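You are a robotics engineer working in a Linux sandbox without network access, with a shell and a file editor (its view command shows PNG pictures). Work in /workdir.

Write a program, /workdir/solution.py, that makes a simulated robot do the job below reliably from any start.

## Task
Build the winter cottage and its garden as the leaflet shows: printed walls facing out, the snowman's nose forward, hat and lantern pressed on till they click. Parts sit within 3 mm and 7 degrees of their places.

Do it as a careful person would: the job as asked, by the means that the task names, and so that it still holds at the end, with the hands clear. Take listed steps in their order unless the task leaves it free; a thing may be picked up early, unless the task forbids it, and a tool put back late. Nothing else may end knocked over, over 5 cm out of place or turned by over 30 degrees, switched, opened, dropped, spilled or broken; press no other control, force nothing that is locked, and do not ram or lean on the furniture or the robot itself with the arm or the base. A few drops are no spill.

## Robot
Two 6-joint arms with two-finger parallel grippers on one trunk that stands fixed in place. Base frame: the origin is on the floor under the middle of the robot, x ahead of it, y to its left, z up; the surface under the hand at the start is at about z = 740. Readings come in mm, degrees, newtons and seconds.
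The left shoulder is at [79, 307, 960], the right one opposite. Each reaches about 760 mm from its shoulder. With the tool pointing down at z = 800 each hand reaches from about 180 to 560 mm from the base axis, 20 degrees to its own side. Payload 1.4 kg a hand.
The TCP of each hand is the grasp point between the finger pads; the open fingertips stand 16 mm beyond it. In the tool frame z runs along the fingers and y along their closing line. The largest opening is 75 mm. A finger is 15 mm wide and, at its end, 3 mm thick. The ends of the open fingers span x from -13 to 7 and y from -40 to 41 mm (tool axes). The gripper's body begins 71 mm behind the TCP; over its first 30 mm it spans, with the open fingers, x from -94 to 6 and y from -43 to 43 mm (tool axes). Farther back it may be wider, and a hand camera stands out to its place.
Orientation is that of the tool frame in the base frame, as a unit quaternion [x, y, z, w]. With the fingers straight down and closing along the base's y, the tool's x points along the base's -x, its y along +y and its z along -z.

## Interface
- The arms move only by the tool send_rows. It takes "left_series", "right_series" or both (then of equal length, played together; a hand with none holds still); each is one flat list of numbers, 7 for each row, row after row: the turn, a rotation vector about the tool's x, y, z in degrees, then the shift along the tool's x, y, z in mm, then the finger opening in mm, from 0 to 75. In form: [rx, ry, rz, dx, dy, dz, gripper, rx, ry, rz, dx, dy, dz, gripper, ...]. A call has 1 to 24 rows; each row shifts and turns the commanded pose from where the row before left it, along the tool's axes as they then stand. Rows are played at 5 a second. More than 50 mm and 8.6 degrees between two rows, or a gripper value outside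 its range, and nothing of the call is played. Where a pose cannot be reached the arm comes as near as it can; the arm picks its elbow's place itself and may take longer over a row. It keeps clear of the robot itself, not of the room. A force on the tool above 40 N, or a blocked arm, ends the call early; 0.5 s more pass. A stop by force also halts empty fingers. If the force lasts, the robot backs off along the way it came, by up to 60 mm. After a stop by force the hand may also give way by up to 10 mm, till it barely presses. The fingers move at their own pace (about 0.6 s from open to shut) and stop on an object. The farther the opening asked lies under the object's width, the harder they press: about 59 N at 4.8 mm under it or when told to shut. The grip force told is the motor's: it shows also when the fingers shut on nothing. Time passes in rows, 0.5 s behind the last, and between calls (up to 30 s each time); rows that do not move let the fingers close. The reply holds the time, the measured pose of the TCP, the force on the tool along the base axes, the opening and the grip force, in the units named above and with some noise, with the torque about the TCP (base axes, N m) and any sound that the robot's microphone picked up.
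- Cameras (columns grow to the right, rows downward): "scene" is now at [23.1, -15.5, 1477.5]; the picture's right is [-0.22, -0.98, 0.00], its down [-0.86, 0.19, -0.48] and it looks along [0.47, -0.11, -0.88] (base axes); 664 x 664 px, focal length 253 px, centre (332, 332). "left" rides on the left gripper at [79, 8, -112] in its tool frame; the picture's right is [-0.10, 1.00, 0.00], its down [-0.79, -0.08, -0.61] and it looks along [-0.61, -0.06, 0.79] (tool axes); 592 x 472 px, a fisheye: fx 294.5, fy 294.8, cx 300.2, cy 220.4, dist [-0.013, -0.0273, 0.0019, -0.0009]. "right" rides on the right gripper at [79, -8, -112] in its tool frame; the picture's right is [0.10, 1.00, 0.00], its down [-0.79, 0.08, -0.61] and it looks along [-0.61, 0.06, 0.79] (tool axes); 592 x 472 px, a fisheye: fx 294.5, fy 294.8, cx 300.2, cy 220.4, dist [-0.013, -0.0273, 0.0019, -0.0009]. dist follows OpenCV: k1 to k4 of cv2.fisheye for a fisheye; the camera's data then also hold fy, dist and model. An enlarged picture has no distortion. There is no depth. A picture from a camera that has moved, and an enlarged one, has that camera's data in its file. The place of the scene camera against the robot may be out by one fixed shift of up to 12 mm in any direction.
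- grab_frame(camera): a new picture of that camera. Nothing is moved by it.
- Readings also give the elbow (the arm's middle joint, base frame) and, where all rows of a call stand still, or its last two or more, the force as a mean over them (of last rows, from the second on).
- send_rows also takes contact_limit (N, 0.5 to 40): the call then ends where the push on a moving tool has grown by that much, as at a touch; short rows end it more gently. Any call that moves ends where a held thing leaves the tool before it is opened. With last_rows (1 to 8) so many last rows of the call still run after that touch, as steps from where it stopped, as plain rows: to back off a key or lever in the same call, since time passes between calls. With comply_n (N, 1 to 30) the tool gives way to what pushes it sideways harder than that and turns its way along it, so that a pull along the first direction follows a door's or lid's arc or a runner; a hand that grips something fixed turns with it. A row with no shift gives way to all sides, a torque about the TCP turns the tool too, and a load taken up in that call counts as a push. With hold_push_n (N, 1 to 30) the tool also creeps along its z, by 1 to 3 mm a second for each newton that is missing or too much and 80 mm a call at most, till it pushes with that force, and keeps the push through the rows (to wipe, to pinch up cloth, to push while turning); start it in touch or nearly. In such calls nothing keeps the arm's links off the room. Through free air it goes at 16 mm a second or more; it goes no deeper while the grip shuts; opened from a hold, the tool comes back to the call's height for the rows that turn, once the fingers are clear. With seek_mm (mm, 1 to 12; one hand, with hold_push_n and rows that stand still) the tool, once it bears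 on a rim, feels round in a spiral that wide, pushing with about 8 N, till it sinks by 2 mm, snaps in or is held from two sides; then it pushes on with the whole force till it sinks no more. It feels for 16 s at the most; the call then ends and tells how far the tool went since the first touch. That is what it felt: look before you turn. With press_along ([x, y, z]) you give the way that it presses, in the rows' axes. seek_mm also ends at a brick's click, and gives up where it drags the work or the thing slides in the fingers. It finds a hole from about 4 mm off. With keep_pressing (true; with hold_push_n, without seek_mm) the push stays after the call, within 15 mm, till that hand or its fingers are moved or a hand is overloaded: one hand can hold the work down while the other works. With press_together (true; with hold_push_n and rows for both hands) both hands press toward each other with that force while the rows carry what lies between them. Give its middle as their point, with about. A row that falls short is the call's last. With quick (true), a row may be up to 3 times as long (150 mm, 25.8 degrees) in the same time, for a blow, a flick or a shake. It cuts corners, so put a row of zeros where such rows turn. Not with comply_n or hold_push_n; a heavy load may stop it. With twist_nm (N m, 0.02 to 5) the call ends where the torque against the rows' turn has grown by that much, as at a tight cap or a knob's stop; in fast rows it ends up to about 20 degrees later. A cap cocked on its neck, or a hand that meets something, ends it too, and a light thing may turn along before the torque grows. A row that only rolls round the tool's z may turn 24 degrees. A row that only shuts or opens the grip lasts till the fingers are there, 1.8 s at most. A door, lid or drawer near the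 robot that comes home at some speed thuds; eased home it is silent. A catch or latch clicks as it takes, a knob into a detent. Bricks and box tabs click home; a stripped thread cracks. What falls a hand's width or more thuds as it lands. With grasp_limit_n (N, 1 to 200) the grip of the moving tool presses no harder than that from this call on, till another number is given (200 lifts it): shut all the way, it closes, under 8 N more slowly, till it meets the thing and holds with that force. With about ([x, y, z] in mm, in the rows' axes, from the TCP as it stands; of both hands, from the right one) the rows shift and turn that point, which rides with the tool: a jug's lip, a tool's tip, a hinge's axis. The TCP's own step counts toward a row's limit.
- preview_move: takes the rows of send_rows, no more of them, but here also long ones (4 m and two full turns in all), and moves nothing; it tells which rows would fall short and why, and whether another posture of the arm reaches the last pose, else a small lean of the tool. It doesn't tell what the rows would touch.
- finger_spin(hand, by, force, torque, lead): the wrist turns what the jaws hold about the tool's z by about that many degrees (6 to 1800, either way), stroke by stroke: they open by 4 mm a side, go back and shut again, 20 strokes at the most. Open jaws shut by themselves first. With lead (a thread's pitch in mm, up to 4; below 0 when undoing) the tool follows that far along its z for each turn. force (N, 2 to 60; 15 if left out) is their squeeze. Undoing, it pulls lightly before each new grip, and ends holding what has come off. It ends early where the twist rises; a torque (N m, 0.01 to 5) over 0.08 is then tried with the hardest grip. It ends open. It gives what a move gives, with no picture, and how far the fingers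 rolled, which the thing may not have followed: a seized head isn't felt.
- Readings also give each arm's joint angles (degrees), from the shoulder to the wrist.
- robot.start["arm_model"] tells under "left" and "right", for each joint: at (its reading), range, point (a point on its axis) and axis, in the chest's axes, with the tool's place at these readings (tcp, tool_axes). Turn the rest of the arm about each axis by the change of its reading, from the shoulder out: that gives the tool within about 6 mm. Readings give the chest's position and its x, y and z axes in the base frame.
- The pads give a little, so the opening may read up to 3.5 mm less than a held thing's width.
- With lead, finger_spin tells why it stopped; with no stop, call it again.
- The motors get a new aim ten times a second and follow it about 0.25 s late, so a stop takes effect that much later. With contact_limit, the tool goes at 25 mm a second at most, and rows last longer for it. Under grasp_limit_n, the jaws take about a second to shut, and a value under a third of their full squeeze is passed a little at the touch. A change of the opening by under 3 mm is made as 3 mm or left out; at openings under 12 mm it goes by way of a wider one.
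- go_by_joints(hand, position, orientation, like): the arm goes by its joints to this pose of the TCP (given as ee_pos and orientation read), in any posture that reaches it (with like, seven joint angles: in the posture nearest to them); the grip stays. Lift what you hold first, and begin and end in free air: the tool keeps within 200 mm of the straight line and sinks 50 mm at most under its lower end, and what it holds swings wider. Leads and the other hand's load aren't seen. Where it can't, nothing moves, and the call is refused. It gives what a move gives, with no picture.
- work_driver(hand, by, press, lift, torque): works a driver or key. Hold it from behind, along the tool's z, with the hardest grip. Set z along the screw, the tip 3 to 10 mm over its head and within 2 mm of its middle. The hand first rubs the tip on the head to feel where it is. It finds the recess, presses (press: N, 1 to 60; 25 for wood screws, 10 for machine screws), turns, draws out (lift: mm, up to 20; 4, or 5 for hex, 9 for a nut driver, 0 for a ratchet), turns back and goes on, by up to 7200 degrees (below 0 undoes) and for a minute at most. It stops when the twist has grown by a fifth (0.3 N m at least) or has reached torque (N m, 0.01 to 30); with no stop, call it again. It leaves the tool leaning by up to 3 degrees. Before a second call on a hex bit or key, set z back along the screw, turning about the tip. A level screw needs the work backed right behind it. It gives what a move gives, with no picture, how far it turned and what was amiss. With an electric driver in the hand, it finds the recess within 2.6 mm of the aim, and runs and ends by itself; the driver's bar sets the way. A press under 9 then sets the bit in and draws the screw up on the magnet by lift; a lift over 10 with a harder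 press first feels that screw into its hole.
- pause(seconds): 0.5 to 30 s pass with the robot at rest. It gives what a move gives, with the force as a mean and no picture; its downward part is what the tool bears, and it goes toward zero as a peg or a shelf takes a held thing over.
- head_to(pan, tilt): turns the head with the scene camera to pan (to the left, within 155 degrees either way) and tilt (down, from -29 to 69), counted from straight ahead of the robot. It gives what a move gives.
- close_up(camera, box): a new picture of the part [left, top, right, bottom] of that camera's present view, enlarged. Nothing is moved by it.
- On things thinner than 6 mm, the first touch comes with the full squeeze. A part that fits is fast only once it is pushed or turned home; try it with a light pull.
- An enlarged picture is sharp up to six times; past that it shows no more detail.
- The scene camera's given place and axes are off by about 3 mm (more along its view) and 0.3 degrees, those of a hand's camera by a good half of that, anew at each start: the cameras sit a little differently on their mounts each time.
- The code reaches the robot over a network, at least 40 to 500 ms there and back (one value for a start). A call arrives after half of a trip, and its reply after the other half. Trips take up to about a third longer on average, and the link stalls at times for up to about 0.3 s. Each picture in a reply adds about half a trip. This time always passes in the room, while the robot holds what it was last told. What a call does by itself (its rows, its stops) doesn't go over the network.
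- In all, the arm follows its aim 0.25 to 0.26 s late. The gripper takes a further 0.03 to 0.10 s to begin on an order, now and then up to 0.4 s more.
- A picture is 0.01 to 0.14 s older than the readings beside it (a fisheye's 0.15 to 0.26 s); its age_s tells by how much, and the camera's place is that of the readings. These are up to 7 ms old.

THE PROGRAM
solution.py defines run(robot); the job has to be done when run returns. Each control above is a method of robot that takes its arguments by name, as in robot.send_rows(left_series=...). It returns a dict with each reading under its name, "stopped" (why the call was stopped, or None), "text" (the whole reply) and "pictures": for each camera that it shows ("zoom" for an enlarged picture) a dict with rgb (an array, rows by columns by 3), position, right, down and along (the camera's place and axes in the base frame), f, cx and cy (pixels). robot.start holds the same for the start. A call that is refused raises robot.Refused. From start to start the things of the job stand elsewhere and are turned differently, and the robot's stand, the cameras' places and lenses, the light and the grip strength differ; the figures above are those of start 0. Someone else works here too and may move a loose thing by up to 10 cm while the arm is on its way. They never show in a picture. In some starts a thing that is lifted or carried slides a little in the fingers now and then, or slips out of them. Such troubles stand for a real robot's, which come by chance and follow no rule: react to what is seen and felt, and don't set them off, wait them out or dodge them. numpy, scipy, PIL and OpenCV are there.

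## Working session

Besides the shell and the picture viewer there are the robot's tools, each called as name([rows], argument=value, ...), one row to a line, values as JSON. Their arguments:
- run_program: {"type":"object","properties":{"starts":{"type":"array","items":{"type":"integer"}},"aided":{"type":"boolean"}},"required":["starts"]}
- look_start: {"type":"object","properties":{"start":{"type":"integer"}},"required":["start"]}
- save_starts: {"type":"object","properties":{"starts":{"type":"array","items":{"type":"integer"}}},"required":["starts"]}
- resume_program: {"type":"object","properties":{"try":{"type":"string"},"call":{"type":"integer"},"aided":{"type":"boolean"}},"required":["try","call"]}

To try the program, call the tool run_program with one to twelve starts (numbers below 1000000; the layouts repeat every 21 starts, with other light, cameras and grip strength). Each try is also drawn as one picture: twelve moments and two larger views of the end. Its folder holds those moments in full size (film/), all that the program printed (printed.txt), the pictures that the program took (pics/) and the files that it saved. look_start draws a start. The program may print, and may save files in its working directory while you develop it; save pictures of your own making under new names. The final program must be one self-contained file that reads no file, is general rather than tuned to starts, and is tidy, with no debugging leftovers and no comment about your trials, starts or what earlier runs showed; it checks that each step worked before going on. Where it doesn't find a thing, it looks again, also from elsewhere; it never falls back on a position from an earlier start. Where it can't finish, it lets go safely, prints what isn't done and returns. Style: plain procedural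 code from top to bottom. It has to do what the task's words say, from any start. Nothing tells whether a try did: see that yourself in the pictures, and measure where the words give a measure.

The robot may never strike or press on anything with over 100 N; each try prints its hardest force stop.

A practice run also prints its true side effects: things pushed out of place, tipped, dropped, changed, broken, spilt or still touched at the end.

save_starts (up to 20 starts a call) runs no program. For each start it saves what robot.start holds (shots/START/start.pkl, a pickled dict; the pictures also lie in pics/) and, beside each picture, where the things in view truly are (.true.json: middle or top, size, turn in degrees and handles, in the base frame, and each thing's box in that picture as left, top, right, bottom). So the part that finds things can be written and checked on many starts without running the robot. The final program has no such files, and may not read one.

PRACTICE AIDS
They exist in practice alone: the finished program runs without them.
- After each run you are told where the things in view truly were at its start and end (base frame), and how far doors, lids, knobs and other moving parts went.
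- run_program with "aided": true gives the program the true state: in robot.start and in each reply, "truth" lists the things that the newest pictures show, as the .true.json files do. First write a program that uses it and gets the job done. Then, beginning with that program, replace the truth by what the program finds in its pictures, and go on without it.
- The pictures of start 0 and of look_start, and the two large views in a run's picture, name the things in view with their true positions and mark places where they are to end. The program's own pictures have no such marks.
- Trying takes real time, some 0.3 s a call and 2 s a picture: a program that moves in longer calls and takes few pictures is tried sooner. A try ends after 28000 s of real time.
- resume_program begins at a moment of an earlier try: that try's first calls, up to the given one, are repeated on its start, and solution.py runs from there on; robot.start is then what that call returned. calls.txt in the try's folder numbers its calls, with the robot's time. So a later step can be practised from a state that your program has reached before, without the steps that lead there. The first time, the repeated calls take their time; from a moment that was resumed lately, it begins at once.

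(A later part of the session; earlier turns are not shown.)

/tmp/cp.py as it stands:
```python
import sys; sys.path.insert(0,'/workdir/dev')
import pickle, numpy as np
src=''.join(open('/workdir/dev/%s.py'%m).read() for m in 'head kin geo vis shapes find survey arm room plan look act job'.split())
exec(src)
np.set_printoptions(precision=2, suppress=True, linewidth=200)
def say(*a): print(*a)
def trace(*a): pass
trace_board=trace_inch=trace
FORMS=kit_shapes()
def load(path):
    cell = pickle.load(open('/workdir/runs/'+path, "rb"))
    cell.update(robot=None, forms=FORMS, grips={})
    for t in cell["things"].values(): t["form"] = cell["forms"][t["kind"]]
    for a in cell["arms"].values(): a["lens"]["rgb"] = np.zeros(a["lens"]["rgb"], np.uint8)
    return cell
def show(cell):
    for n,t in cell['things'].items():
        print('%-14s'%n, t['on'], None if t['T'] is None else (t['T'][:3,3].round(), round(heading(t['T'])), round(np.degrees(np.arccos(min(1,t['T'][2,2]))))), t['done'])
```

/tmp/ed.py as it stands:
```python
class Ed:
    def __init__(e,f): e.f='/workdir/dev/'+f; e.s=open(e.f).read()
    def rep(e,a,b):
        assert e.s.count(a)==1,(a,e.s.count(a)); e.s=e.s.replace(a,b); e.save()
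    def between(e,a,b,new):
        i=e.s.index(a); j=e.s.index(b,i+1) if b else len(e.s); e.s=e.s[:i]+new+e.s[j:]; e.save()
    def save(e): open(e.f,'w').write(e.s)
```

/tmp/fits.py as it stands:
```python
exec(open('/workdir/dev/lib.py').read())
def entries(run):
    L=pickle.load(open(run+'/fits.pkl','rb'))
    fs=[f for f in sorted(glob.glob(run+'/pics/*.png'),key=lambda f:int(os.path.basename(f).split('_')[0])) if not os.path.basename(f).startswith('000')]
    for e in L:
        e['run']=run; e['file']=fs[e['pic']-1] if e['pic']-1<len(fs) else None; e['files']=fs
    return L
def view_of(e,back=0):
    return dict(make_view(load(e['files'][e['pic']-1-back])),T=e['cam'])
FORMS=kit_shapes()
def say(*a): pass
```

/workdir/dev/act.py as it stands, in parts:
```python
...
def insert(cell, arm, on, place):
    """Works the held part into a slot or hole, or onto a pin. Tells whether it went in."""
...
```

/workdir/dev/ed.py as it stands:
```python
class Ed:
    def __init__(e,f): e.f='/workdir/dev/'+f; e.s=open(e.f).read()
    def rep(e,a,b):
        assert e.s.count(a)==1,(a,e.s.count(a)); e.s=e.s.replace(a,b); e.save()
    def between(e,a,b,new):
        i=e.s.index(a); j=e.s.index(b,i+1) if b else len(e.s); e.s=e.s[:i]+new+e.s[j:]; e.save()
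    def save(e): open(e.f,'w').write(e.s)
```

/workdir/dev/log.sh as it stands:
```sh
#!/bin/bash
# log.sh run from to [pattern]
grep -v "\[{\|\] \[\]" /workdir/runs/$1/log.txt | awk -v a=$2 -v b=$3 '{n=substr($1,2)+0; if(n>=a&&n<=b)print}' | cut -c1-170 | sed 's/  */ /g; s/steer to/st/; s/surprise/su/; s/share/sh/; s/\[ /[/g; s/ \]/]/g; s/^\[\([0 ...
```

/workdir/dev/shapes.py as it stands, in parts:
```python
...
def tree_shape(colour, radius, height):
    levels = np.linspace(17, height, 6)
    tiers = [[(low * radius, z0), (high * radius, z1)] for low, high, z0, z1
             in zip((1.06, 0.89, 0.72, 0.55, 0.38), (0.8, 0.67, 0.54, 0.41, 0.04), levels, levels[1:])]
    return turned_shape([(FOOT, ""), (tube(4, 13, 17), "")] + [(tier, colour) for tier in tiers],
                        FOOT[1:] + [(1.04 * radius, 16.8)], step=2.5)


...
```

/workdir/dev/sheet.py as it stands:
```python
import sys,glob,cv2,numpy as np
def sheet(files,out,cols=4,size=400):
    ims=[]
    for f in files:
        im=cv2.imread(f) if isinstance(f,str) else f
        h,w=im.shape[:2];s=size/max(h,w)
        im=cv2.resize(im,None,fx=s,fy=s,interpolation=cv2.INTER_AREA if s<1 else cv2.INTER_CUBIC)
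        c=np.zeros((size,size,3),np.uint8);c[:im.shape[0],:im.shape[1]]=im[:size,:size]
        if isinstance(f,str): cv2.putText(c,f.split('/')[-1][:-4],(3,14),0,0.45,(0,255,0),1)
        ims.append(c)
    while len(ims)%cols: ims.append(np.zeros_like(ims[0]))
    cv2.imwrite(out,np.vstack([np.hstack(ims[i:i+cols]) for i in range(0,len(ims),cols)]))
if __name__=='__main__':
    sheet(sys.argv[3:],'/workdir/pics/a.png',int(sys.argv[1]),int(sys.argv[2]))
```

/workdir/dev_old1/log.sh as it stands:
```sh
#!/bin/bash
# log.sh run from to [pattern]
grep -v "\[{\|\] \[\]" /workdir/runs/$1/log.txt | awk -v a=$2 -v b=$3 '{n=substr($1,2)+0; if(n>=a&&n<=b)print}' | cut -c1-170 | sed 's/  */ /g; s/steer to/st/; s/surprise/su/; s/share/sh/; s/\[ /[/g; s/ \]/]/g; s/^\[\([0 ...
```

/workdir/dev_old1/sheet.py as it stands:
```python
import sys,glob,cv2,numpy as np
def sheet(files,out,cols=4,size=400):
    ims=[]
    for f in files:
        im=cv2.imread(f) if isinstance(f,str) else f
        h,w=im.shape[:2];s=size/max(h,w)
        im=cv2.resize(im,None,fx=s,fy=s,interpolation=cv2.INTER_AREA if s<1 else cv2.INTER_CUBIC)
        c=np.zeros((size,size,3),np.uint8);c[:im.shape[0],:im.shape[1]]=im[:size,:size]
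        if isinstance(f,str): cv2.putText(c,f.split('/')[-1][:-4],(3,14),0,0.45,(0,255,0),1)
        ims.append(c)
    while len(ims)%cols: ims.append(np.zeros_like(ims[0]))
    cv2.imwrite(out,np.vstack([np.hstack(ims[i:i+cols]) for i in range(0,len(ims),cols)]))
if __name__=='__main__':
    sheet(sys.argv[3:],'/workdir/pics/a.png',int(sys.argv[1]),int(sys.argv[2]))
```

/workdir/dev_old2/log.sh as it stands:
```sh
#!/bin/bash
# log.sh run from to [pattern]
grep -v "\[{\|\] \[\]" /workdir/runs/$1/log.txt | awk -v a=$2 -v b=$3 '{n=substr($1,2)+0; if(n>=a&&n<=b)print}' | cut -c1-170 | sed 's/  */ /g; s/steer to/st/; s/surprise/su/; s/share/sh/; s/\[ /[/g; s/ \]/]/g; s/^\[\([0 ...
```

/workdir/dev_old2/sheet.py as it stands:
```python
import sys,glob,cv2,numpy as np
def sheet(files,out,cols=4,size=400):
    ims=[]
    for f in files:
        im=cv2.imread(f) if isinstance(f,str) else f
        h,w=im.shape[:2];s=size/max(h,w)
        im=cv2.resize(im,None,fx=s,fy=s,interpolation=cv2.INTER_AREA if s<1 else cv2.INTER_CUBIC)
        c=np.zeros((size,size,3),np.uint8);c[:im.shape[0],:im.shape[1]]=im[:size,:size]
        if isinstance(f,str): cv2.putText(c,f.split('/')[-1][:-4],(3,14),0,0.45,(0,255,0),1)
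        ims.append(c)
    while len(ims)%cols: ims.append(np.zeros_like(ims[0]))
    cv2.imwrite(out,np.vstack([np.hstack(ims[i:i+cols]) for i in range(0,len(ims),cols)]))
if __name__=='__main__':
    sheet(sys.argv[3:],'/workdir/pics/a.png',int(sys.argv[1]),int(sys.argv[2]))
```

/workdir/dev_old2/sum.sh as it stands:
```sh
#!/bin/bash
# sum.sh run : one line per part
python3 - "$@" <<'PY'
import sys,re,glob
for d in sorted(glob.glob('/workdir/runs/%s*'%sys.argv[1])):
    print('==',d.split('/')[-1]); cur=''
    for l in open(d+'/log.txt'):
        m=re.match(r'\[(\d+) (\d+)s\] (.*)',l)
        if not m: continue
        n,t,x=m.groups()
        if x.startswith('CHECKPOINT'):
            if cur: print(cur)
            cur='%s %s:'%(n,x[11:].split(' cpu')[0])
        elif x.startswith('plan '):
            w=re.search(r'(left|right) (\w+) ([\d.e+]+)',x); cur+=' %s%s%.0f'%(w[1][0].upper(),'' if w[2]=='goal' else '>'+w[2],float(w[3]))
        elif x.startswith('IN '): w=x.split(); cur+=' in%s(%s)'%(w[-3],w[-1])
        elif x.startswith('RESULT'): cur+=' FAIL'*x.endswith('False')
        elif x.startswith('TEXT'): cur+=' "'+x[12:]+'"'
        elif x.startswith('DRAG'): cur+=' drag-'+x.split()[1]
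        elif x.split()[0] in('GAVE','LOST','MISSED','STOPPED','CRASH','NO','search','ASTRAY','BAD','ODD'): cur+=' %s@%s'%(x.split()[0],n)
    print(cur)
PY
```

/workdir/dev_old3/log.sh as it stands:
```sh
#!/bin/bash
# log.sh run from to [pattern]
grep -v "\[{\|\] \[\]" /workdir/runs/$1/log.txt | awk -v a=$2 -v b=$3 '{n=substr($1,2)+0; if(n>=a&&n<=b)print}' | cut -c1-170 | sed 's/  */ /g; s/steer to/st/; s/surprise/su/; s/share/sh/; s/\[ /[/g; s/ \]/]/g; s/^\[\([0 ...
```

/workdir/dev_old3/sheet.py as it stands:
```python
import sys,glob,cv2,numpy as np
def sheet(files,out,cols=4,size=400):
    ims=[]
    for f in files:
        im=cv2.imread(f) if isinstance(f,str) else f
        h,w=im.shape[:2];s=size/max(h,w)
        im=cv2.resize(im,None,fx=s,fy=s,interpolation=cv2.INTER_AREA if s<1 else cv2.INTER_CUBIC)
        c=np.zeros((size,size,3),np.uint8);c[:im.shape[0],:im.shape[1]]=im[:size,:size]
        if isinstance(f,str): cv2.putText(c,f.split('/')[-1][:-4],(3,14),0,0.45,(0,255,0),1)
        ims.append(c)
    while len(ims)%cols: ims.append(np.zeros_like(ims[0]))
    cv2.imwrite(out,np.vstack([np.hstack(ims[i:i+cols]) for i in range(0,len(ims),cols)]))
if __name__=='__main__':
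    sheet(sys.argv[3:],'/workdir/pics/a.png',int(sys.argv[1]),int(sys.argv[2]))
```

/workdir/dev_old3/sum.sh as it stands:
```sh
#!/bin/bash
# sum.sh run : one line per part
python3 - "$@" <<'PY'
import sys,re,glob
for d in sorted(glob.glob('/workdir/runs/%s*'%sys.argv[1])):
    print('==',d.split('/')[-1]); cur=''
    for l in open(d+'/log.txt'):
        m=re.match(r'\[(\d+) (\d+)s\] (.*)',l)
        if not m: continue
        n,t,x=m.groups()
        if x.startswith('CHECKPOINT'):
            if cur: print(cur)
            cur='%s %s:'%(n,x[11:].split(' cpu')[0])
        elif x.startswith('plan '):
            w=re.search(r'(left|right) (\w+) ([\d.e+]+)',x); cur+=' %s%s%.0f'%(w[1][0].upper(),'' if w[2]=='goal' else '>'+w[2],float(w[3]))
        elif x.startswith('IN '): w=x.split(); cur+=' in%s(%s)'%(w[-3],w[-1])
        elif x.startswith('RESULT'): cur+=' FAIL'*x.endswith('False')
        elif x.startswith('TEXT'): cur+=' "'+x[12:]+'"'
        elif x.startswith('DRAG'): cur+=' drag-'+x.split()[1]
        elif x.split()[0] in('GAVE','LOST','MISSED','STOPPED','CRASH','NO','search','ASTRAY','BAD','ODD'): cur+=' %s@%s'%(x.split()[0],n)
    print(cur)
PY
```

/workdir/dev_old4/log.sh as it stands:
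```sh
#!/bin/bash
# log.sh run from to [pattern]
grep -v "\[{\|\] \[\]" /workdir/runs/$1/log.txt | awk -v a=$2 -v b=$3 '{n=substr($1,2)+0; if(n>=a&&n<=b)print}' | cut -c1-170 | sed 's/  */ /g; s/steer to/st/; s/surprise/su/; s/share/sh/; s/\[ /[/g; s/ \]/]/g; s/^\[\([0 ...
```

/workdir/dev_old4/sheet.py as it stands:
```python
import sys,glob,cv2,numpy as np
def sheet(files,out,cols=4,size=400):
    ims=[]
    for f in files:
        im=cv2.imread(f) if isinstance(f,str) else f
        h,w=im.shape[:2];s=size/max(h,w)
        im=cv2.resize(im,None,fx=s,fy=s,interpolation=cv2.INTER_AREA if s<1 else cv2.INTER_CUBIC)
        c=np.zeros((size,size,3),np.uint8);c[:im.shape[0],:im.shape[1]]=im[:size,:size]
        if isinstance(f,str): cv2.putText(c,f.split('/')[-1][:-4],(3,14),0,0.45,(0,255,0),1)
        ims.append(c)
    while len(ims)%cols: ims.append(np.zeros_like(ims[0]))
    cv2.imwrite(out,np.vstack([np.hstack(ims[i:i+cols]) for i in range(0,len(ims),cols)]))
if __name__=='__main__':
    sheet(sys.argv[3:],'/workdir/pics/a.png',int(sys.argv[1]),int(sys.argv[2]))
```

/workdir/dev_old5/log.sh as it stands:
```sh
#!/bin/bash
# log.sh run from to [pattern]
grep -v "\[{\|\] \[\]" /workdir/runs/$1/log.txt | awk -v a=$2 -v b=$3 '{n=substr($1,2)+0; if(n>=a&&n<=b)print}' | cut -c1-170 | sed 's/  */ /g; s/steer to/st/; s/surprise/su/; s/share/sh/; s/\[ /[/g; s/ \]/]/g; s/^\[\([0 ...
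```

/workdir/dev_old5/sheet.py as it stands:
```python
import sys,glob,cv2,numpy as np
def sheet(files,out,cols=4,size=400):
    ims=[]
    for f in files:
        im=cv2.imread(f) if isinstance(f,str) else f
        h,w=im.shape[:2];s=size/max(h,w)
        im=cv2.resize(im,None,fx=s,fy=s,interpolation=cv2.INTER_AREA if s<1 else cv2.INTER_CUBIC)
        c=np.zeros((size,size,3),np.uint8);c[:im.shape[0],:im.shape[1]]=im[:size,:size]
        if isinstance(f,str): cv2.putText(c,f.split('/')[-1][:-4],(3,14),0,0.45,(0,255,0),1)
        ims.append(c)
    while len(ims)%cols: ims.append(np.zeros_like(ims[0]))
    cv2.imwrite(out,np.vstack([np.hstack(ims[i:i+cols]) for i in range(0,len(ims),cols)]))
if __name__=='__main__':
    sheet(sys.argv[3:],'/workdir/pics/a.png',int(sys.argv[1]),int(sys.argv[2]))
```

```bash
cd /workdir/dev; ./sum.sh 029 | sed 's/ other@[0-9]*//g' | cut -c1-230; grep -h STOPPED ../runs/029_*/log.txt | sed 's/.*STOPPED//' | cut -c1-80 | sort | uniq -c
```

```text
== 029_start22
69 door gable: L>None12 drag-rack L8 in0(0.6)
127 window gable: drag-base L>base19 in0(1.4) R6 in0(1.1)
301 roof: BAD@307 ADJUST@307 R2 in0(-0.4)
382 teal tree: R3 MISSED@391 R6 MISSED@406 R8 in0(-1.7)
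810 end: 1586
== 029_start26

60 tea light: R>None13 MISSED@68 L>None13 search@84 L2 in0(-1.9)
275 roof: BAD@283 ADJUST@283 BAD@309 ADJUST@309 R2 in0(-1.5)
480 lamp post: NOPLAN@480 search@489 NOPLAN@493 FAIL
494 lantern: FAIL
531 hat: R8 MISSED@538 L9 search@554 R5 "snap" in0(-0.5)
737 review: BAD@746 R2 in0(-1.2) FAIL
822 end: 1503
== 029_start29
139 side wall 1: L>base14 in1(-0.1) R3 STOPPED@180 "thud" LOST@182 search@208 search@213 search@215 search@217 search@220 search@225 search@227 search@229 search@231 search@233 search@237 search@240 search@244 search@248 search@25
256 side wall 2: L6 SLID@314 NODIP@326 GAVE@349 in0(-0.1) L4 in1(0.1)
399 roof: BAD@425 search@434 search@437 search@439 search@442 search@446 search@449 search@451 search@455 search@459 search@461 search@464 search@468 search@470 search@472 search@476 search@481 search@485 FAIL FAIL
567 snowman body: R1 MISSED@574 R3 in0(-1.4)
601 lamp post: R4 MISSED@609 R7 LOST@623 search@632 "thud" search@637 R20 R5 search@654 search@656 search@661 search@663 search@669 search@676 R>None31 R7 GAVE@766 L2 SLID@816 SLID@827 SLID@
866 lantern: FAIL
1077 review: FAIL FAIL
1124 end: 2668
== 029_start30
242 roof: BAD@250 ADJUST@250 BAD@281 ADJUST@281 L5 in0(-2.0)
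512 snowman head: R5 in2(-0.7)
611 gate post 2: R1 in2(1.2)
707 fence 3: L4 SLID@796 GAVE@802 SLID@806 SLID@831 in4(-1.4) L10 in0(0.1)
961 end: 1788
== 029_start32
81 door gable: L>None12 drag-rack L7 in0(-0.0)
292 roof: BAD@298 ADJUST@298 R1 in0(-1.1)
640 fence 1: R3 MISSED@646 R9 in0(-0.5)
698 fence 3: L6 SLID@724 in1(2.8)
826 end: 1759
== 029_start33

78 door gable: L8 GAVE@121 in0(-0.3) R3 in0(0.0)
158 window gable: L>base22 MISSED@180 L>base30 NOPLAN@189 FAIL
290 roof: BAD@296 ADJUST@296 NOPLAN@308 FAIL FAIL
444 lantern: R10 "snap" in2(-0.9)
696 fence 4: L>rack22 in3(1.2) L3 in0(0.9)
759 review: FAIL BAD@788 search@796 search@809 search@827 search@831 search@843 search@859 search@872
1001 end: 2122
== 029_start36
246 roof: BAD@254 ADJUST@254 BAD@278 ADJUST@278 R3 in0(-0.9)
327 green tree: R4 in1(2.6) BAD@379 L2 L4 in0(-1.1) STOPPED@405 BAD@423 search@432 search@435 search@437 search@442 search@447 search@450 search@452 search@456 search@459 search@463 search@465 search@467 search@470 search@472 sear
533 snowman body: R3 MISSED@551 R7 MISSED@559 R9 in0(-1.4)
880 review: search@892 search@895 L>None38 STOPPED@906 MISSED@907 STOPPED@908 L>None42 STOPPED@910 STOPPED@912 STOPPED@914 L>None48 L10 in0(-2.0)
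1010 end: 1920
== 029_start37
133 side wall 1: L5 in2(0.2)
205 roof: L2 L2 in0(-1.5)
243 green tree: L2 MISSED@250 R4 L5 in1(0.7)
424 lantern: R>None33 MISSED@434 R>None36 R8 "snap" in0(-1.7)
487 snowman head: R10 SLID@499 SLID@502 in0(-2.5)
615 fence 2: L1 in2(0.4)
766 end: 1453
== 029_start38
73 door gable: drag-rack L6 in0(1.2)
230 side wall 2: L10 NODIP@264 NODIP@279 NODIP@294 GAVE@295 SLID@334 in3(0.3) R9 in2(1.3)
405 roof: BAD@411 ADJUST@411 R3 in0(-0.5)
489 teal tree: R4 STOPPED@502 LOST@504 search@519 R6 MISSED@532 R9 STOPPED@569 STOPPED@570 LOST@578 search@599 NOPLAN@603 FAIL
604 gold tree: R5 R9 R5 R>None31 R8 in0(-5.5) BAD@673 search@682 R8 in0(-1.0)
1035 review: BAD@1050 search@1058 search@1067 search@1069 search@1074 search@1078 search@1081 search@1083 search@1088 search@1091 search@1094 search@1096 search@1098 search@1102 search@1104 search@1107 search@1110 search@1114 FAIL
1193 end: 2115
== 029_start39
234 roof: BAD@245 ADJUST@245 R2 in0(-0.8)
285 green tree: L2 STOPPED@299 LOST@301 search@317 R11 in0(-1.2)
469 lantern: R>None30 R8 GAVE@517 R10 "snap" in1(-2.0)
556 snowman head: R3 search@569 R3 search@584 search@586 search@593 search@597 R7 SLID@613 SLID@627 in1(0.6) BAD@654 search@663 NOPLAN@667 FAIL
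668 hat: FAIL
822 review: NOPLAN@841 FAIL FAIL
868 end: 1696
== 029_start49
 search@57 search@64
240 roof: BAD@256 ADJUST@256 L1 in0(-1.5)
300 green tree: R3 SLID@339 in2(0.4)
456 lantern: R>None32 R9 NOROOM@479 R17 SLID@530 SLID@541 SLID@550 SLID@561 SLID@568 GAVE@577 SLID@581 R12 "snap" in0(-6.2) STOPPED@607
613 snowman head: R12 R7 NOROOM@620 R13 in0(-2.0)
885 end: 1643
== 029_start52
 search@62 search@69 search@74 search@82
171 side wall 1: L5 in2(-1.1)
247 roof: BAD@256 ADJUST@256 L2 in0(-1.8)
299 green tree: R3 SLID@316 in1(1.2)
772 end: 1442
      1  stopped (right hand): the held thing left the tool; the commanded pose is now t
      1  stopped in row 14 (right hand): the held thing left the tool; the commanded pos
      1  stopped in row 15 (left hand): the held thing left the tool; the commanded pose
      1  stopped in row 2 (left hand): the held thing left the tool; the commanded pose 
      1  stopped in row 2 (right hand): the arm was blocked; the commanded pose is now t
      3  stopped in row 5 (left hand): the force on the tool passed its limit at 40 N (t
      1  stopped in row 5 (right hand): the held thing left the tool; the commanded pose
      2  stopped in row 6 (left hand): the force on the tool passed its limit at 40 N (t
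      1  stopped in row 6 (left hand): the held thing left the tool; the commanded pose 
      1  stopped in row 8 (right hand): the held thing left the tool; the commanded pose
```

```bash
cd /workdir/dev; ./log.sh 029_start38 0 70 "survey|front"; ./log.sh 029_start38 440 700 "plan|tree|search|LOST|STOP|MISS|other|BAD|TEXT|grip|IN" | cut -c1-150
```

```text
12 survey roof 0.92 None [338. 147. 740.]
12 survey green tree 0.9 None [639. -450. 740.]
12 survey teal tree 0.96 None [687. -299. 740.]
12 survey snowman body 0.56 None [357. -186. 740.]
12 survey tea light 0.56 None [317. 249. 740.]
12 survey gold tree 0.77 None [372. -408. 740.]
12 survey snowman head 0.32 None [311. -81. 740.]
12 survey lamp post 0.69 None [355. -306. 740.]
12 survey lantern 0.65 None [363. -256. 747.]
12 survey hat 0.69 None [311. -125. 740.]
42 front 235.0 band [-491. 343.] [array([12., 5., -2.]), array([2., 4., 2.])]
446 IN roof attempt 0 high -0.5
452 CHECKPOINT green tree cpu 46 MB 232
452 plan green tree right goal 4.6 [-15. 57. 72. 11. 87. -4.]
455 fit green tree sh 0.50 n 195 col 0.89 su 1.5 d [1.1 -0.6 1.9] [0. -0.2 0.]
455 vs green tree true-mine [2.7 -0.2 -2.5] tilt 0/0 yaw 63/0 foot,top [-1.9 -2.]
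458 gripped green tree 24.0 10.1
465 fit held green tree sh 0.48 n 174 col 0.00 su 1.7 d [1.1 0. -1.] [-0.5 -0.3 -0.]
465 vs green tree true-mine [2.6 -0.6 -1.1] tilt 1/1 yaw 68/6 foot,top [-1.6 -0.6]
465 fit held green tree sh 0.66 n 170 col 0.00 su 1.2 d [2.9 -0.2 -2.2] [-0.9 -4.6 -0.1]
465 vs green tree true-mine [1.7 -0.6 0.1] tilt 1/5 yaw 68/6 foot,top [0.2 0.7]
477 fit held green tree sh 0.55 n 174 col 0.00 su 2.0 d [1.4 -0.1 -1.] [-0.5 -1.1 0.1]
477 vs green tree true-mine [2.4 -0.9 -1.] tilt 5/5 yaw 68/6 foot,top [-1.9 0.6]
477 fit held green tree sh 0.60 n 172 col 0.00 su 1.2 d [3.3 -0.4 -2.3] [-0.6 -4. 0.3]
477 vs green tree true-mine [1.2 -0.5 0.3] tilt 5/6 yaw 68/6 foot,top [-0.5 2.]
483 IN green tree attempt 1 high 0.8
488 fit green tree sh 0.54 n 165 col 0.79 su 1.4 d [-0.4 -1. -0.7] [0.5 -0.2 -0.]
488 vs green tree true-mine [0.8 0.3 0.2] tilt 0/1 yaw 67/-94 foot,top [0.8 0.7]
488 check green tree shift 1.3 angle 0.6 True
488 RESULT green tree True
489 CHECKPOINT teal tree cpu 48 MB 232
489 plan teal tree right goal 3.6 [0. 65. 58. 17. 90. 0.]
492 fit teal tree sh 0.56 n 176 col 0.96 su 0.5 d [0.2 -0.3 -0.2] [-0.1 -0. -0.]
492 vs teal tree true-mine [1.8 0.7 -0.3] tilt 0/0 yaw 13/-0 foot,top [0.2 0.2]
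496 gripped teal tree 22.7 15.3
502 STOPPED stopped in row 8 (right hand): the held thing left the tool; the commanded pose is now the measured one
504 LOST teal tree 0.0
507 fit teal tree sh 0.30 n 154 col 0.21 su 1.3 d [0.9 -0.5 -0.] [0.8 1. -0.]
507 vs teal tree true-mine [12. 43.3 -20.5] tilt 101/1 yaw 86/16 foot,top [-7.8 -32.]
510 fit teal tree sh 0.28 n 159 col 0.06 su 0.6 d [0.2 -0.3 0.] [0.1 0.2 0.]
510 vs teal tree true-mine [12.7 43.1 -20.5] tilt 101/0 yaw 86/16 foot,top [-8. -32.]
519 search teal tree None 0.18 [554.95 33.67 758.04] None
523 fit teal tree sh 0.46 n 171 col 0.31 su 1.5 d [-1.4 0.3 -0.4] [0. 0. -0.]
523 vs teal tree true-mine [15.2 -150.8 -30.2] tilt 101/0 yaw 86/-0 foot,top [-17.7 -41.7]
523 other teal tree 0.12 against 0.20 [6. 6. 0.]
523 plan teal tree right goal 6.3 [41. 66. 49. 37. 120. 44.]
529 fit teal tree sh 0.54 n 158 col 0.32 su 0.7 d [0.2 0.3 -0.] [0.2 -0. -0.]
529 vs teal tree true-mine [15. -145.1 -30.1] tilt 101/0 yaw 86/-0 foot,top [-17.6 -41.6]
529 other teal tree 0.13 against 0.23 [1. 1. 0.]
531 gripped teal tree 0.6 0.0
532 MISSED teal tree
536 plan teal tree right goal 9.1 [37. 67. 45. 41. 103. 24.]
539 fit teal tree sh 0.48 n 148 col 0.34 su 0.6 d [0.3 -0.6 0.1] [-0. 0. -0.]
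539 vs teal tree true-mine [10.1 -140.9 -30.3] tilt 101/0 yaw 86/-0 foot,top [-17.7 -41.8]
539 other teal tree 0.18 against 0.23 [0. 0. 0.]
544 gripped teal tree 20.5 14.8
551 fit held teal tree sh 0.56 n 139 col 0.00 su 2.2 d [-0.8 0.3 -1.7] [0.3 0.6 -0.]
551 vs teal tree true-mine [14.1 42.8 -39.3] tilt 101/1 yaw 86/6 foot,top [-26.7 -50.8]
568 fit held teal tree sh 0.66 n 137 col 0.00 su 2.2 d [-0.7 -0.9 -1.6] [-0.4 0. -0.]
568 vs teal tree true-mine [6.5 38.6 -39.6] tilt 101/6 yaw 86/6 foot,top [-26.4 -50.9]
569 STOPPED stopped in row 5 (right hand): the held thing left the tool; the commanded pose is now the measured one
570 STOPPED stopped (right hand): the held thing left the tool; the commanded pose is now the measured one
578 LOST teal tree 0.0
584 fit teal tree sh 0.33 n 155 col 0.18 su 0.9 d [-0.4 0.4 0.] [-0.6 -0.6 0.]
584 vs teal tree true-mine [13.3 42.3 -20.5] tilt 101/1 yaw 86/6 foot,top [-7.9 -32.]
590 fit teal tree sh 0.37 n 157 col 0.11 su 1.0 d [-0.3 -0.5 -0.3] [0.5 -0.3 -0.]
590 vs teal tree true-mine [13.1 43.2 -20.2] tilt 101/1 yaw 86/6 foot,top [-7.6 -31.7]
599 search teal tree None 0.21 [536.57 -87.57 775.34] None
603 fit teal tree sh 0.41 n 125 col 0.60 su 1.4 d [-0.4 -0.3 -0.] [-0. -0.1 7.4]
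603 vs teal tree true-mine [-7.9 -3. -1.8] tilt 101/99 yaw 86/153 foot,top [-18.1 9.7]
603 other teal tree 0.21 against 0.36 [71. 4. 144.]
603 NO PLAN teal tree
603 RESULT teal tree False
604 CHECKPOINT gold tree cpu 58 MB 232
604 plan gold tree right goal 4.6 [-35. 39. 107. 42. 72. 63.]
609 fit gold tree sh 0.00 n 0 col 0.91 su 0.0 d [0. 0. 0.] [0. 0. 0.]
609 vs gold tree true-mine [-0.3 -0.2 -0.5] tilt 0/0 yaw -18/-0 foot,top [0. -0.]
609 other gold tree 0.27 against 0.18 [31. 21. 102.]
609 plan gold tree right goal 9.0 [-19. 28. 163. -63. 90. -0.]
612 fit gold tree sh 0.53 n 134 col 0.36 su 2.7 d [-0.9 -2.6 0.1] [-0. 0. -7.3]
612 vs gold tree true-mine [-7.4 1.5 20.1] tilt 0/102 yaw -18/-26 foot,top [-0.1 36.]
612 other gold tree 0.45 against 0.26 [21. 27. 102.]
612 plan gold tree right goal 4.6 [-34. 43. 100. 45. 72. 64.]
615 fit gold tree sh 0.00 n 0 col 0.35 su 0.0 d [0. 0. 0.] [0. 0. 0.]
615 vs gold tree true-mine [-12.4 -0.8 -0.5] tilt 0/0 yaw -18/0 foot,top [-0. -0.]
615 other gold tree 0.29 against 0.07 [26. 27. 103.]
615 plan gold tree right None 31.4 [-25. 24. 131. 16. 67. -92.]
619 fit gold tree sh 0.50 n 160 col 0.61 su 1.6 d [1.2 0.9 0.2] [0. -0. -2.8]
619 vs gold tree true-mine [-4.4 -2.9 20.1] tilt 0/103 yaw -18/67 foot,top [-0.3 35.6]
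623 gripped gold tree 22.1 13.4
628 fit held gold tree sh 0.47 n 127 col 0.00 su 1.2 d [0.5 0.2 0.3] [-0.7 0.5 -0.5]
628 vs gold tree true-mine [-1. -3.9 19.6] tilt 10/101 yaw -21/103 foot,top [-2.5 38.]
628 fit held gold tree sh 0.59 n 124 col 0.00 su 1.6 d [0.3 1.4 4.4] [-2.6 1.3 1.2]
628 vs gold tree true-mine [-0.9 -5.1 15.4] tilt 10/99 yaw -21/109 foot,top [-6.4 34.8]
633 plan gold tree right goal 8.5 [57. 45. 113. -30. 88. -2.]
636 fit gold tree sh 0.56 n 136 col 0.40 su 1.0 d [0.3 -0. 0.1] [0. 0. -5.2]
636 vs gold tree true-mine [-5.1 -14.8 20.1] tilt 0/102 yaw -20/95 foot,top [-0.2 36.1]
639 gripped gold tree 21.4 10.5
644 fit held gold tree sh 0.35 n 71 col 0.00 su 1.6 d [-1.2 0. -0.1] [0.3 -0.2 -0.]
644 vs gold tree true-mine [-20.1 13. 10.9] tilt 102/0 yaw 58/-44 foot,top [19.4 1.4]
644 fit held gold tree sh 0.39 n 74 col 0.00 su 0.2 d [0.1 -0.1 -0.3] [0.3 0. -0.]
644 vs gold tree true-mine [-21.4 13.2 11.2] tilt 102/0 yaw 58/-44 foot,top [19.8 1.7]
655 IN gold tree attempt 0 high -5.5
660 fit gold tree sh 0.24 n 55 col 0.04 su 0.3 d [-0.1 -0.2 -0.] [0.2 -0.2 -0.]
660 vs gold tree true-mine [-22.5 14.3 -11.5] tilt 104/0 yaw 58/-94 foot,top [-2.9 -20.]
664 fit gold tree sh 0.29 n 121 col 0.14 su 2.0 d [-0.4 -0.3 -2.8] [0.1 -0.4 -0.]
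664 vs gold tree true-mine [-22.2 14.4 -8.7] tilt 104/0 yaw 58/-94 foot,top [-0.2 -17.2]
670 fit gold tree sh 0.27 n 121 col 0.17 su 2.0 d [0.4 0.6 -2.6] [-0.4 0.2 0.]
670 vs gold tree true-mine [-23. 13.4 -8.9] tilt 104/1 yaw 58/-94 foot,top [-0.3 -17.4]
673 fit gold tree sh 0.32 n 129 col 0.14 su 1.7 d [0.2 -0.4 2.3] [0.7 0. -0.]
673 vs gold tree true-mine [-22.8 14.5 -13.8] tilt 104/1 yaw 58/-94 foot,top [-5.2 -22.3]
673 BAD gold tree 0
682 search gold tree None 0.26 [494.32 27.24 774.] None
686 fit gold tree sh 0.61 n 173 col 0.53 su 1.7 d [-0.4 1.6 0.1] [0. 0. 0.6]
686 vs gold tree true-mine [0.4 0. -0.8] tilt 104/102 yaw 58/-27 foot,top [-13. 6.1]
686 plan gold tree right goal 8.5 [53. 61. 69. 35. 145. 72.]
689 fit gold tree sh 0.51 n 114 col 0.45 su 0.8 d [0.1 0.5 -0.] [-0. -0.1 3.6]
689 vs gold tree true-mine [-10.4 3.4 -0.8] tilt 104/102 yaw 58/-23 foot,top [-13. 6.1]
694 gripped gold tree 22.1 15.6
699 fit held gold tree sh 0.73 n 61 col 0.00 su 2.2 d [-1. 0.3 0.2] [1.9 1.8 -0.]
699 vs gold tree true-mine [0.3 0.5 10.8] tilt 5/3 yaw -107/-34 foot,top [9.7 11.4]
```

```bash
cd /workdir/runs/029_start38; ls pics | awk -F_ '$1>=0' | wc -l; ls fit_0603* fit_0609* fit_0612* fit_0615*; python3 - <<'E'
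import sys
exec(open('/tmp/fits.py').read())
L=entries('/workdir/runs/029_start38')
for e in L:
    if e['n'] in (603,609,612,615): print(e['n'],e['tag'],e['file'])
E
```

```text
714
fit_0603_teal_tree.jpg
fit_0609_gold_tree.jpg
fit_0612_gold_tree.jpg
fit_0615_gold_tree.jpg
603 teal tree /workdir/runs/029_start38/pics/656_zoom.png
609 gold tree /workdir/runs/029_start38/pics/662_zoom.png
612 gold tree /workdir/runs/029_start38/pics/665_zoom.png
615 gold tree /workdir/runs/029_start38/pics/668_zoom.png
```

```bash
cd /workdir/runs/029_start38; ls pics | sort -n | sed -n '646,657p' | tr '\n' ' '; python3 ../../dev/sheet.py 3 460 pics/655_*.png fit_0603_teal_tree.jpg pics/651_*.png pics/661_*.png fit_0609_gold_tree.jpg fit_0612_gold_tree.jpg
```

```text
1192_zoom.png 1194_left.json 1194_left.png 1195_zoom.json 1195_zoom.png 1202_left.json 1202_left.png 1203_zoom.json 1203_zoom.png 1206_left.json 1206_left.png 1207_zoom.json 
```

View /workdir/pics/a.png

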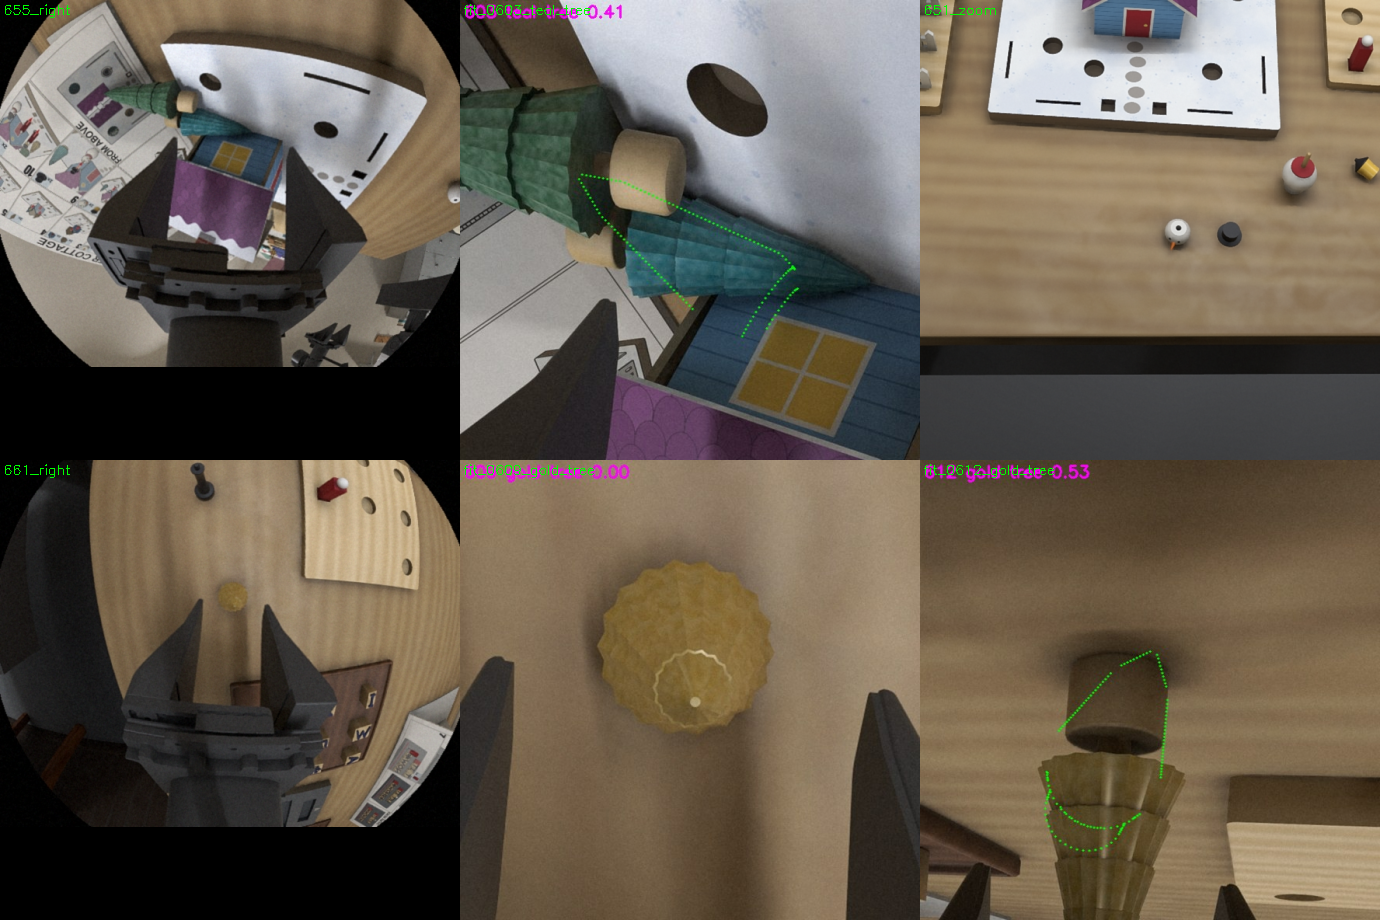

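```bash
cd /workdir/dev; python3 - <<'E'
import sys; sys.path.insert(0,'/workdir/dev')
from ed import Ed
e=Ed('shapes.py')
e.rep("zip((1.06, 0.89,","zip((1.05, 0.89,")
e.rep("[(1.04 * radius, 16.8)]","[(1.05 * radius, 17)]")
E
cat > /tmp/loose.py <<'E'
import re,glob,os,sys
exec(open('/tmp/cp.py').read())
import json
from PIL import Image
_ns={}
def loadpic(f):
    d=json.load(open(f[:-4]+'.json')); d['rgb']=np.array(Image.open(f).convert('RGB')); return d
E
sed -n 1,52p lib.py; ls ../runs/029_start38 | grep -v "^fit_\|^cp_"; head -c 1500 ../runs/029_start38/calls.txt; ls ../runs/029_start38/pics | head -8
```

```text
import json,glob,pickle,os
_d='/workdir/dev/'
for _f in ['head','kin','geo','vis','shapes','find','survey','arm','room','plan','look','act','job','dev']:
    exec(compile(open(_d+_f+'.py').read(),_d+_f+'.py','exec'))
np.set_printoptions(precision=2,suppress=True,linewidth=170)
def load(fn):
    p=json.load(open(fn.replace('.png','.json')))
    p['rgb']=cv2.imread(fn)[...,::-1].copy()
    return p
def draw(view,marks,S=2,col=(0,255,0),im=None):
    if im is None: im=cv2.resize(view['rgb'].astype(np.uint8)[...,::-1],None,fx=S,fy=S,interpolation=cv2.INTER_CUBIC)
    uv=(project(view,marks[:,:3])+0.5)*S-0.5
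    for u,v in uv:
        if 0<=u<im.shape[1]-1 and 0<=v<im.shape[0]-1: im[int(v+.5),int(u+.5)]=col
    return im
def runpics(run):
    """pair log entries with their picture files"""
    L=pickle.load(open(run+'/log.pkl','rb'))
    fs=[f for f in sorted(glob.glob(run+'/pics/*.png')) if not os.path.basename(f).startswith('000')]
    out=[];k=0;last=None
    for tag,r,c in L:
        if 'right_ee_pos' in r: last=r
        for cam in r['pictures']:
            while True:
                p=load(fs[k]);k+=1
                if np.allclose(p['position'],r['pictures'][cam]['position']) and fs[k-1].endswith(cam+'.png'): break
            out.append((tag,cam,p,last,c,fs[k-1]))
    return out
def rectify(v,O,ax,up,x0,x1,z0,z1,S,grid=10,gamma=0.7):
    a=np.arange(x0,x1,1/S);z=np.arange(z1,z0,-1/S);A,Z=np.meshgrid(a,z)
    X=np.array(O,float)+A[...,None]*np.array(ax,float)+Z[...,None]*np.array(up,float)
    im=sample(v['rgb'],project(v,X));im=(255*(im/255)**gamma).astype(np.uint8)[...,::-1].copy()
    for t in range(-200,200,grid):
        y=int((z1-t)*S);x=int((t-x0)*S)
        cv2.putText(im,str(t),(0,y),0,0.3,(0,255,255));cv2.putText(im,str(t),(x,im.shape[0]-2),0,0.3,(0,255,255))
        for u in range(-200,200,grid): cv2.circle(im,(int((u-x0)*S),y),1,(0,255,0),-1)
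    return im
def hcat(ims):
    H=max(i.shape[0] for i in ims)
    return np.hstack([np.pad(i,((0,H-i.shape[0]),(0,0),(0,0))) for i in ims])
def vcat(ims):
    W=max(i.shape[1] for i in ims)
    return np.vstack([np.pad(i,((0,0),(0,W-i.shape[1]),(0,0))) for i in ims])
def layout(i):
    d={}
    for c in ['scene','left','right']:
        for th in json.load(open(f'/workdir/shots/{i}/pics/000_{c}.true.json'))['things']:
            d[(th['name'],tuple(th['centre']))]=th
    return list(d.values())
def survey_views(i):
    d=glob.glob(f'/workdir/runs/0[01][04]_start{i}')[0]
    return mosaic([make_view(load(f)) for f in sorted(glob.glob(d+'/pics/*zoom.png'))]),make_view(load(sorted(glob.glob(d+'/pics/*scene.png'))[-1]))
calls.txt
film
film.png
fits.pkl
log.txt
pics
printed.txt
solution.py
1 1.2 s go_by_joints
2 2.0 s go_by_joints
3 3.1 s head_to
4 6.4 s send_rows
5 11.4 s send_rows
6 11.4 s grab_frame
7 11.5 s close_up
8 11.6 s close_up
9 11.7 s close_up
10 11.8 s close_up
11 11.9 s close_up
12 12.0 s close_up
13 21.1 s send_rows
14 24.4 s send_rows
15 24.5 s grab_frame
16 28.0 s send_rows
17 30.9 s send_rows
18 30.9 s grab_frame
19 34.9 s send_rows
20 38.3 s send_rows
21 38.3 s grab_frame
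22 41.8 s send_rows
23 44.9 s send_rows
24 45.0 s grab_frame
25 50.6 s send_rows
26 50.7 s grab_frame
27 54.6 s send_rows
28 58.3 s send_rows
29 61.7 s send_rows
30 64.8 s send_rows
31 64.9 s grab_frame
32 68.4 s send_rows
33 71.5 s send_rows
34 71.6 s grab_frame
35 77.2 s send_rows
36 77.3 s grab_frame
37 81.5 s send_rows
38 85.3 s send_rows
39 85.3 s grab_frame
40 89.0 s send_rows
41 92.3 s send_rows
42 92.4 s grab_frame
43 97.8 s send_rows
44 97.9 s grab_frame
45 98.0 s close_up
46 99.2 s pause
47 106.6 s send_rows
48 110.4 s send_rows
49 113.8 s send_rows
50 116.9 s send_rows
51 117.0 s grab_frame
52 117.3 s close_up
53 120.4 s send_rows
54 122.0 s send_rows
55 124.2 s send_rows
56 126.5 s send_rows
57 130.4 s send_rows
58 134.1 s send_rows
59 134.2 s grab_frame
60 134.2 s close_up
61 136.8 s send_rows
62 136.8 s grab_frame
63 138.5 s send_rows
64 140.0 s send_rows
65 141.4 s send_rows
66 142.5 s send_rows
67 143.9 s send_rows
68 144.8 s send_rows
69 145.8 s send_rows
70 148.2 s send_rows
71 148.2 s grab_frame
72 148.4 s close_up
73 149.5 s pause
74 164.1 s send_rows
75 000_left.json
000_left.png
000_right.json
000_right.png
000_scene.json
000_scene.png
008_scene.json
008_scene.png
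```

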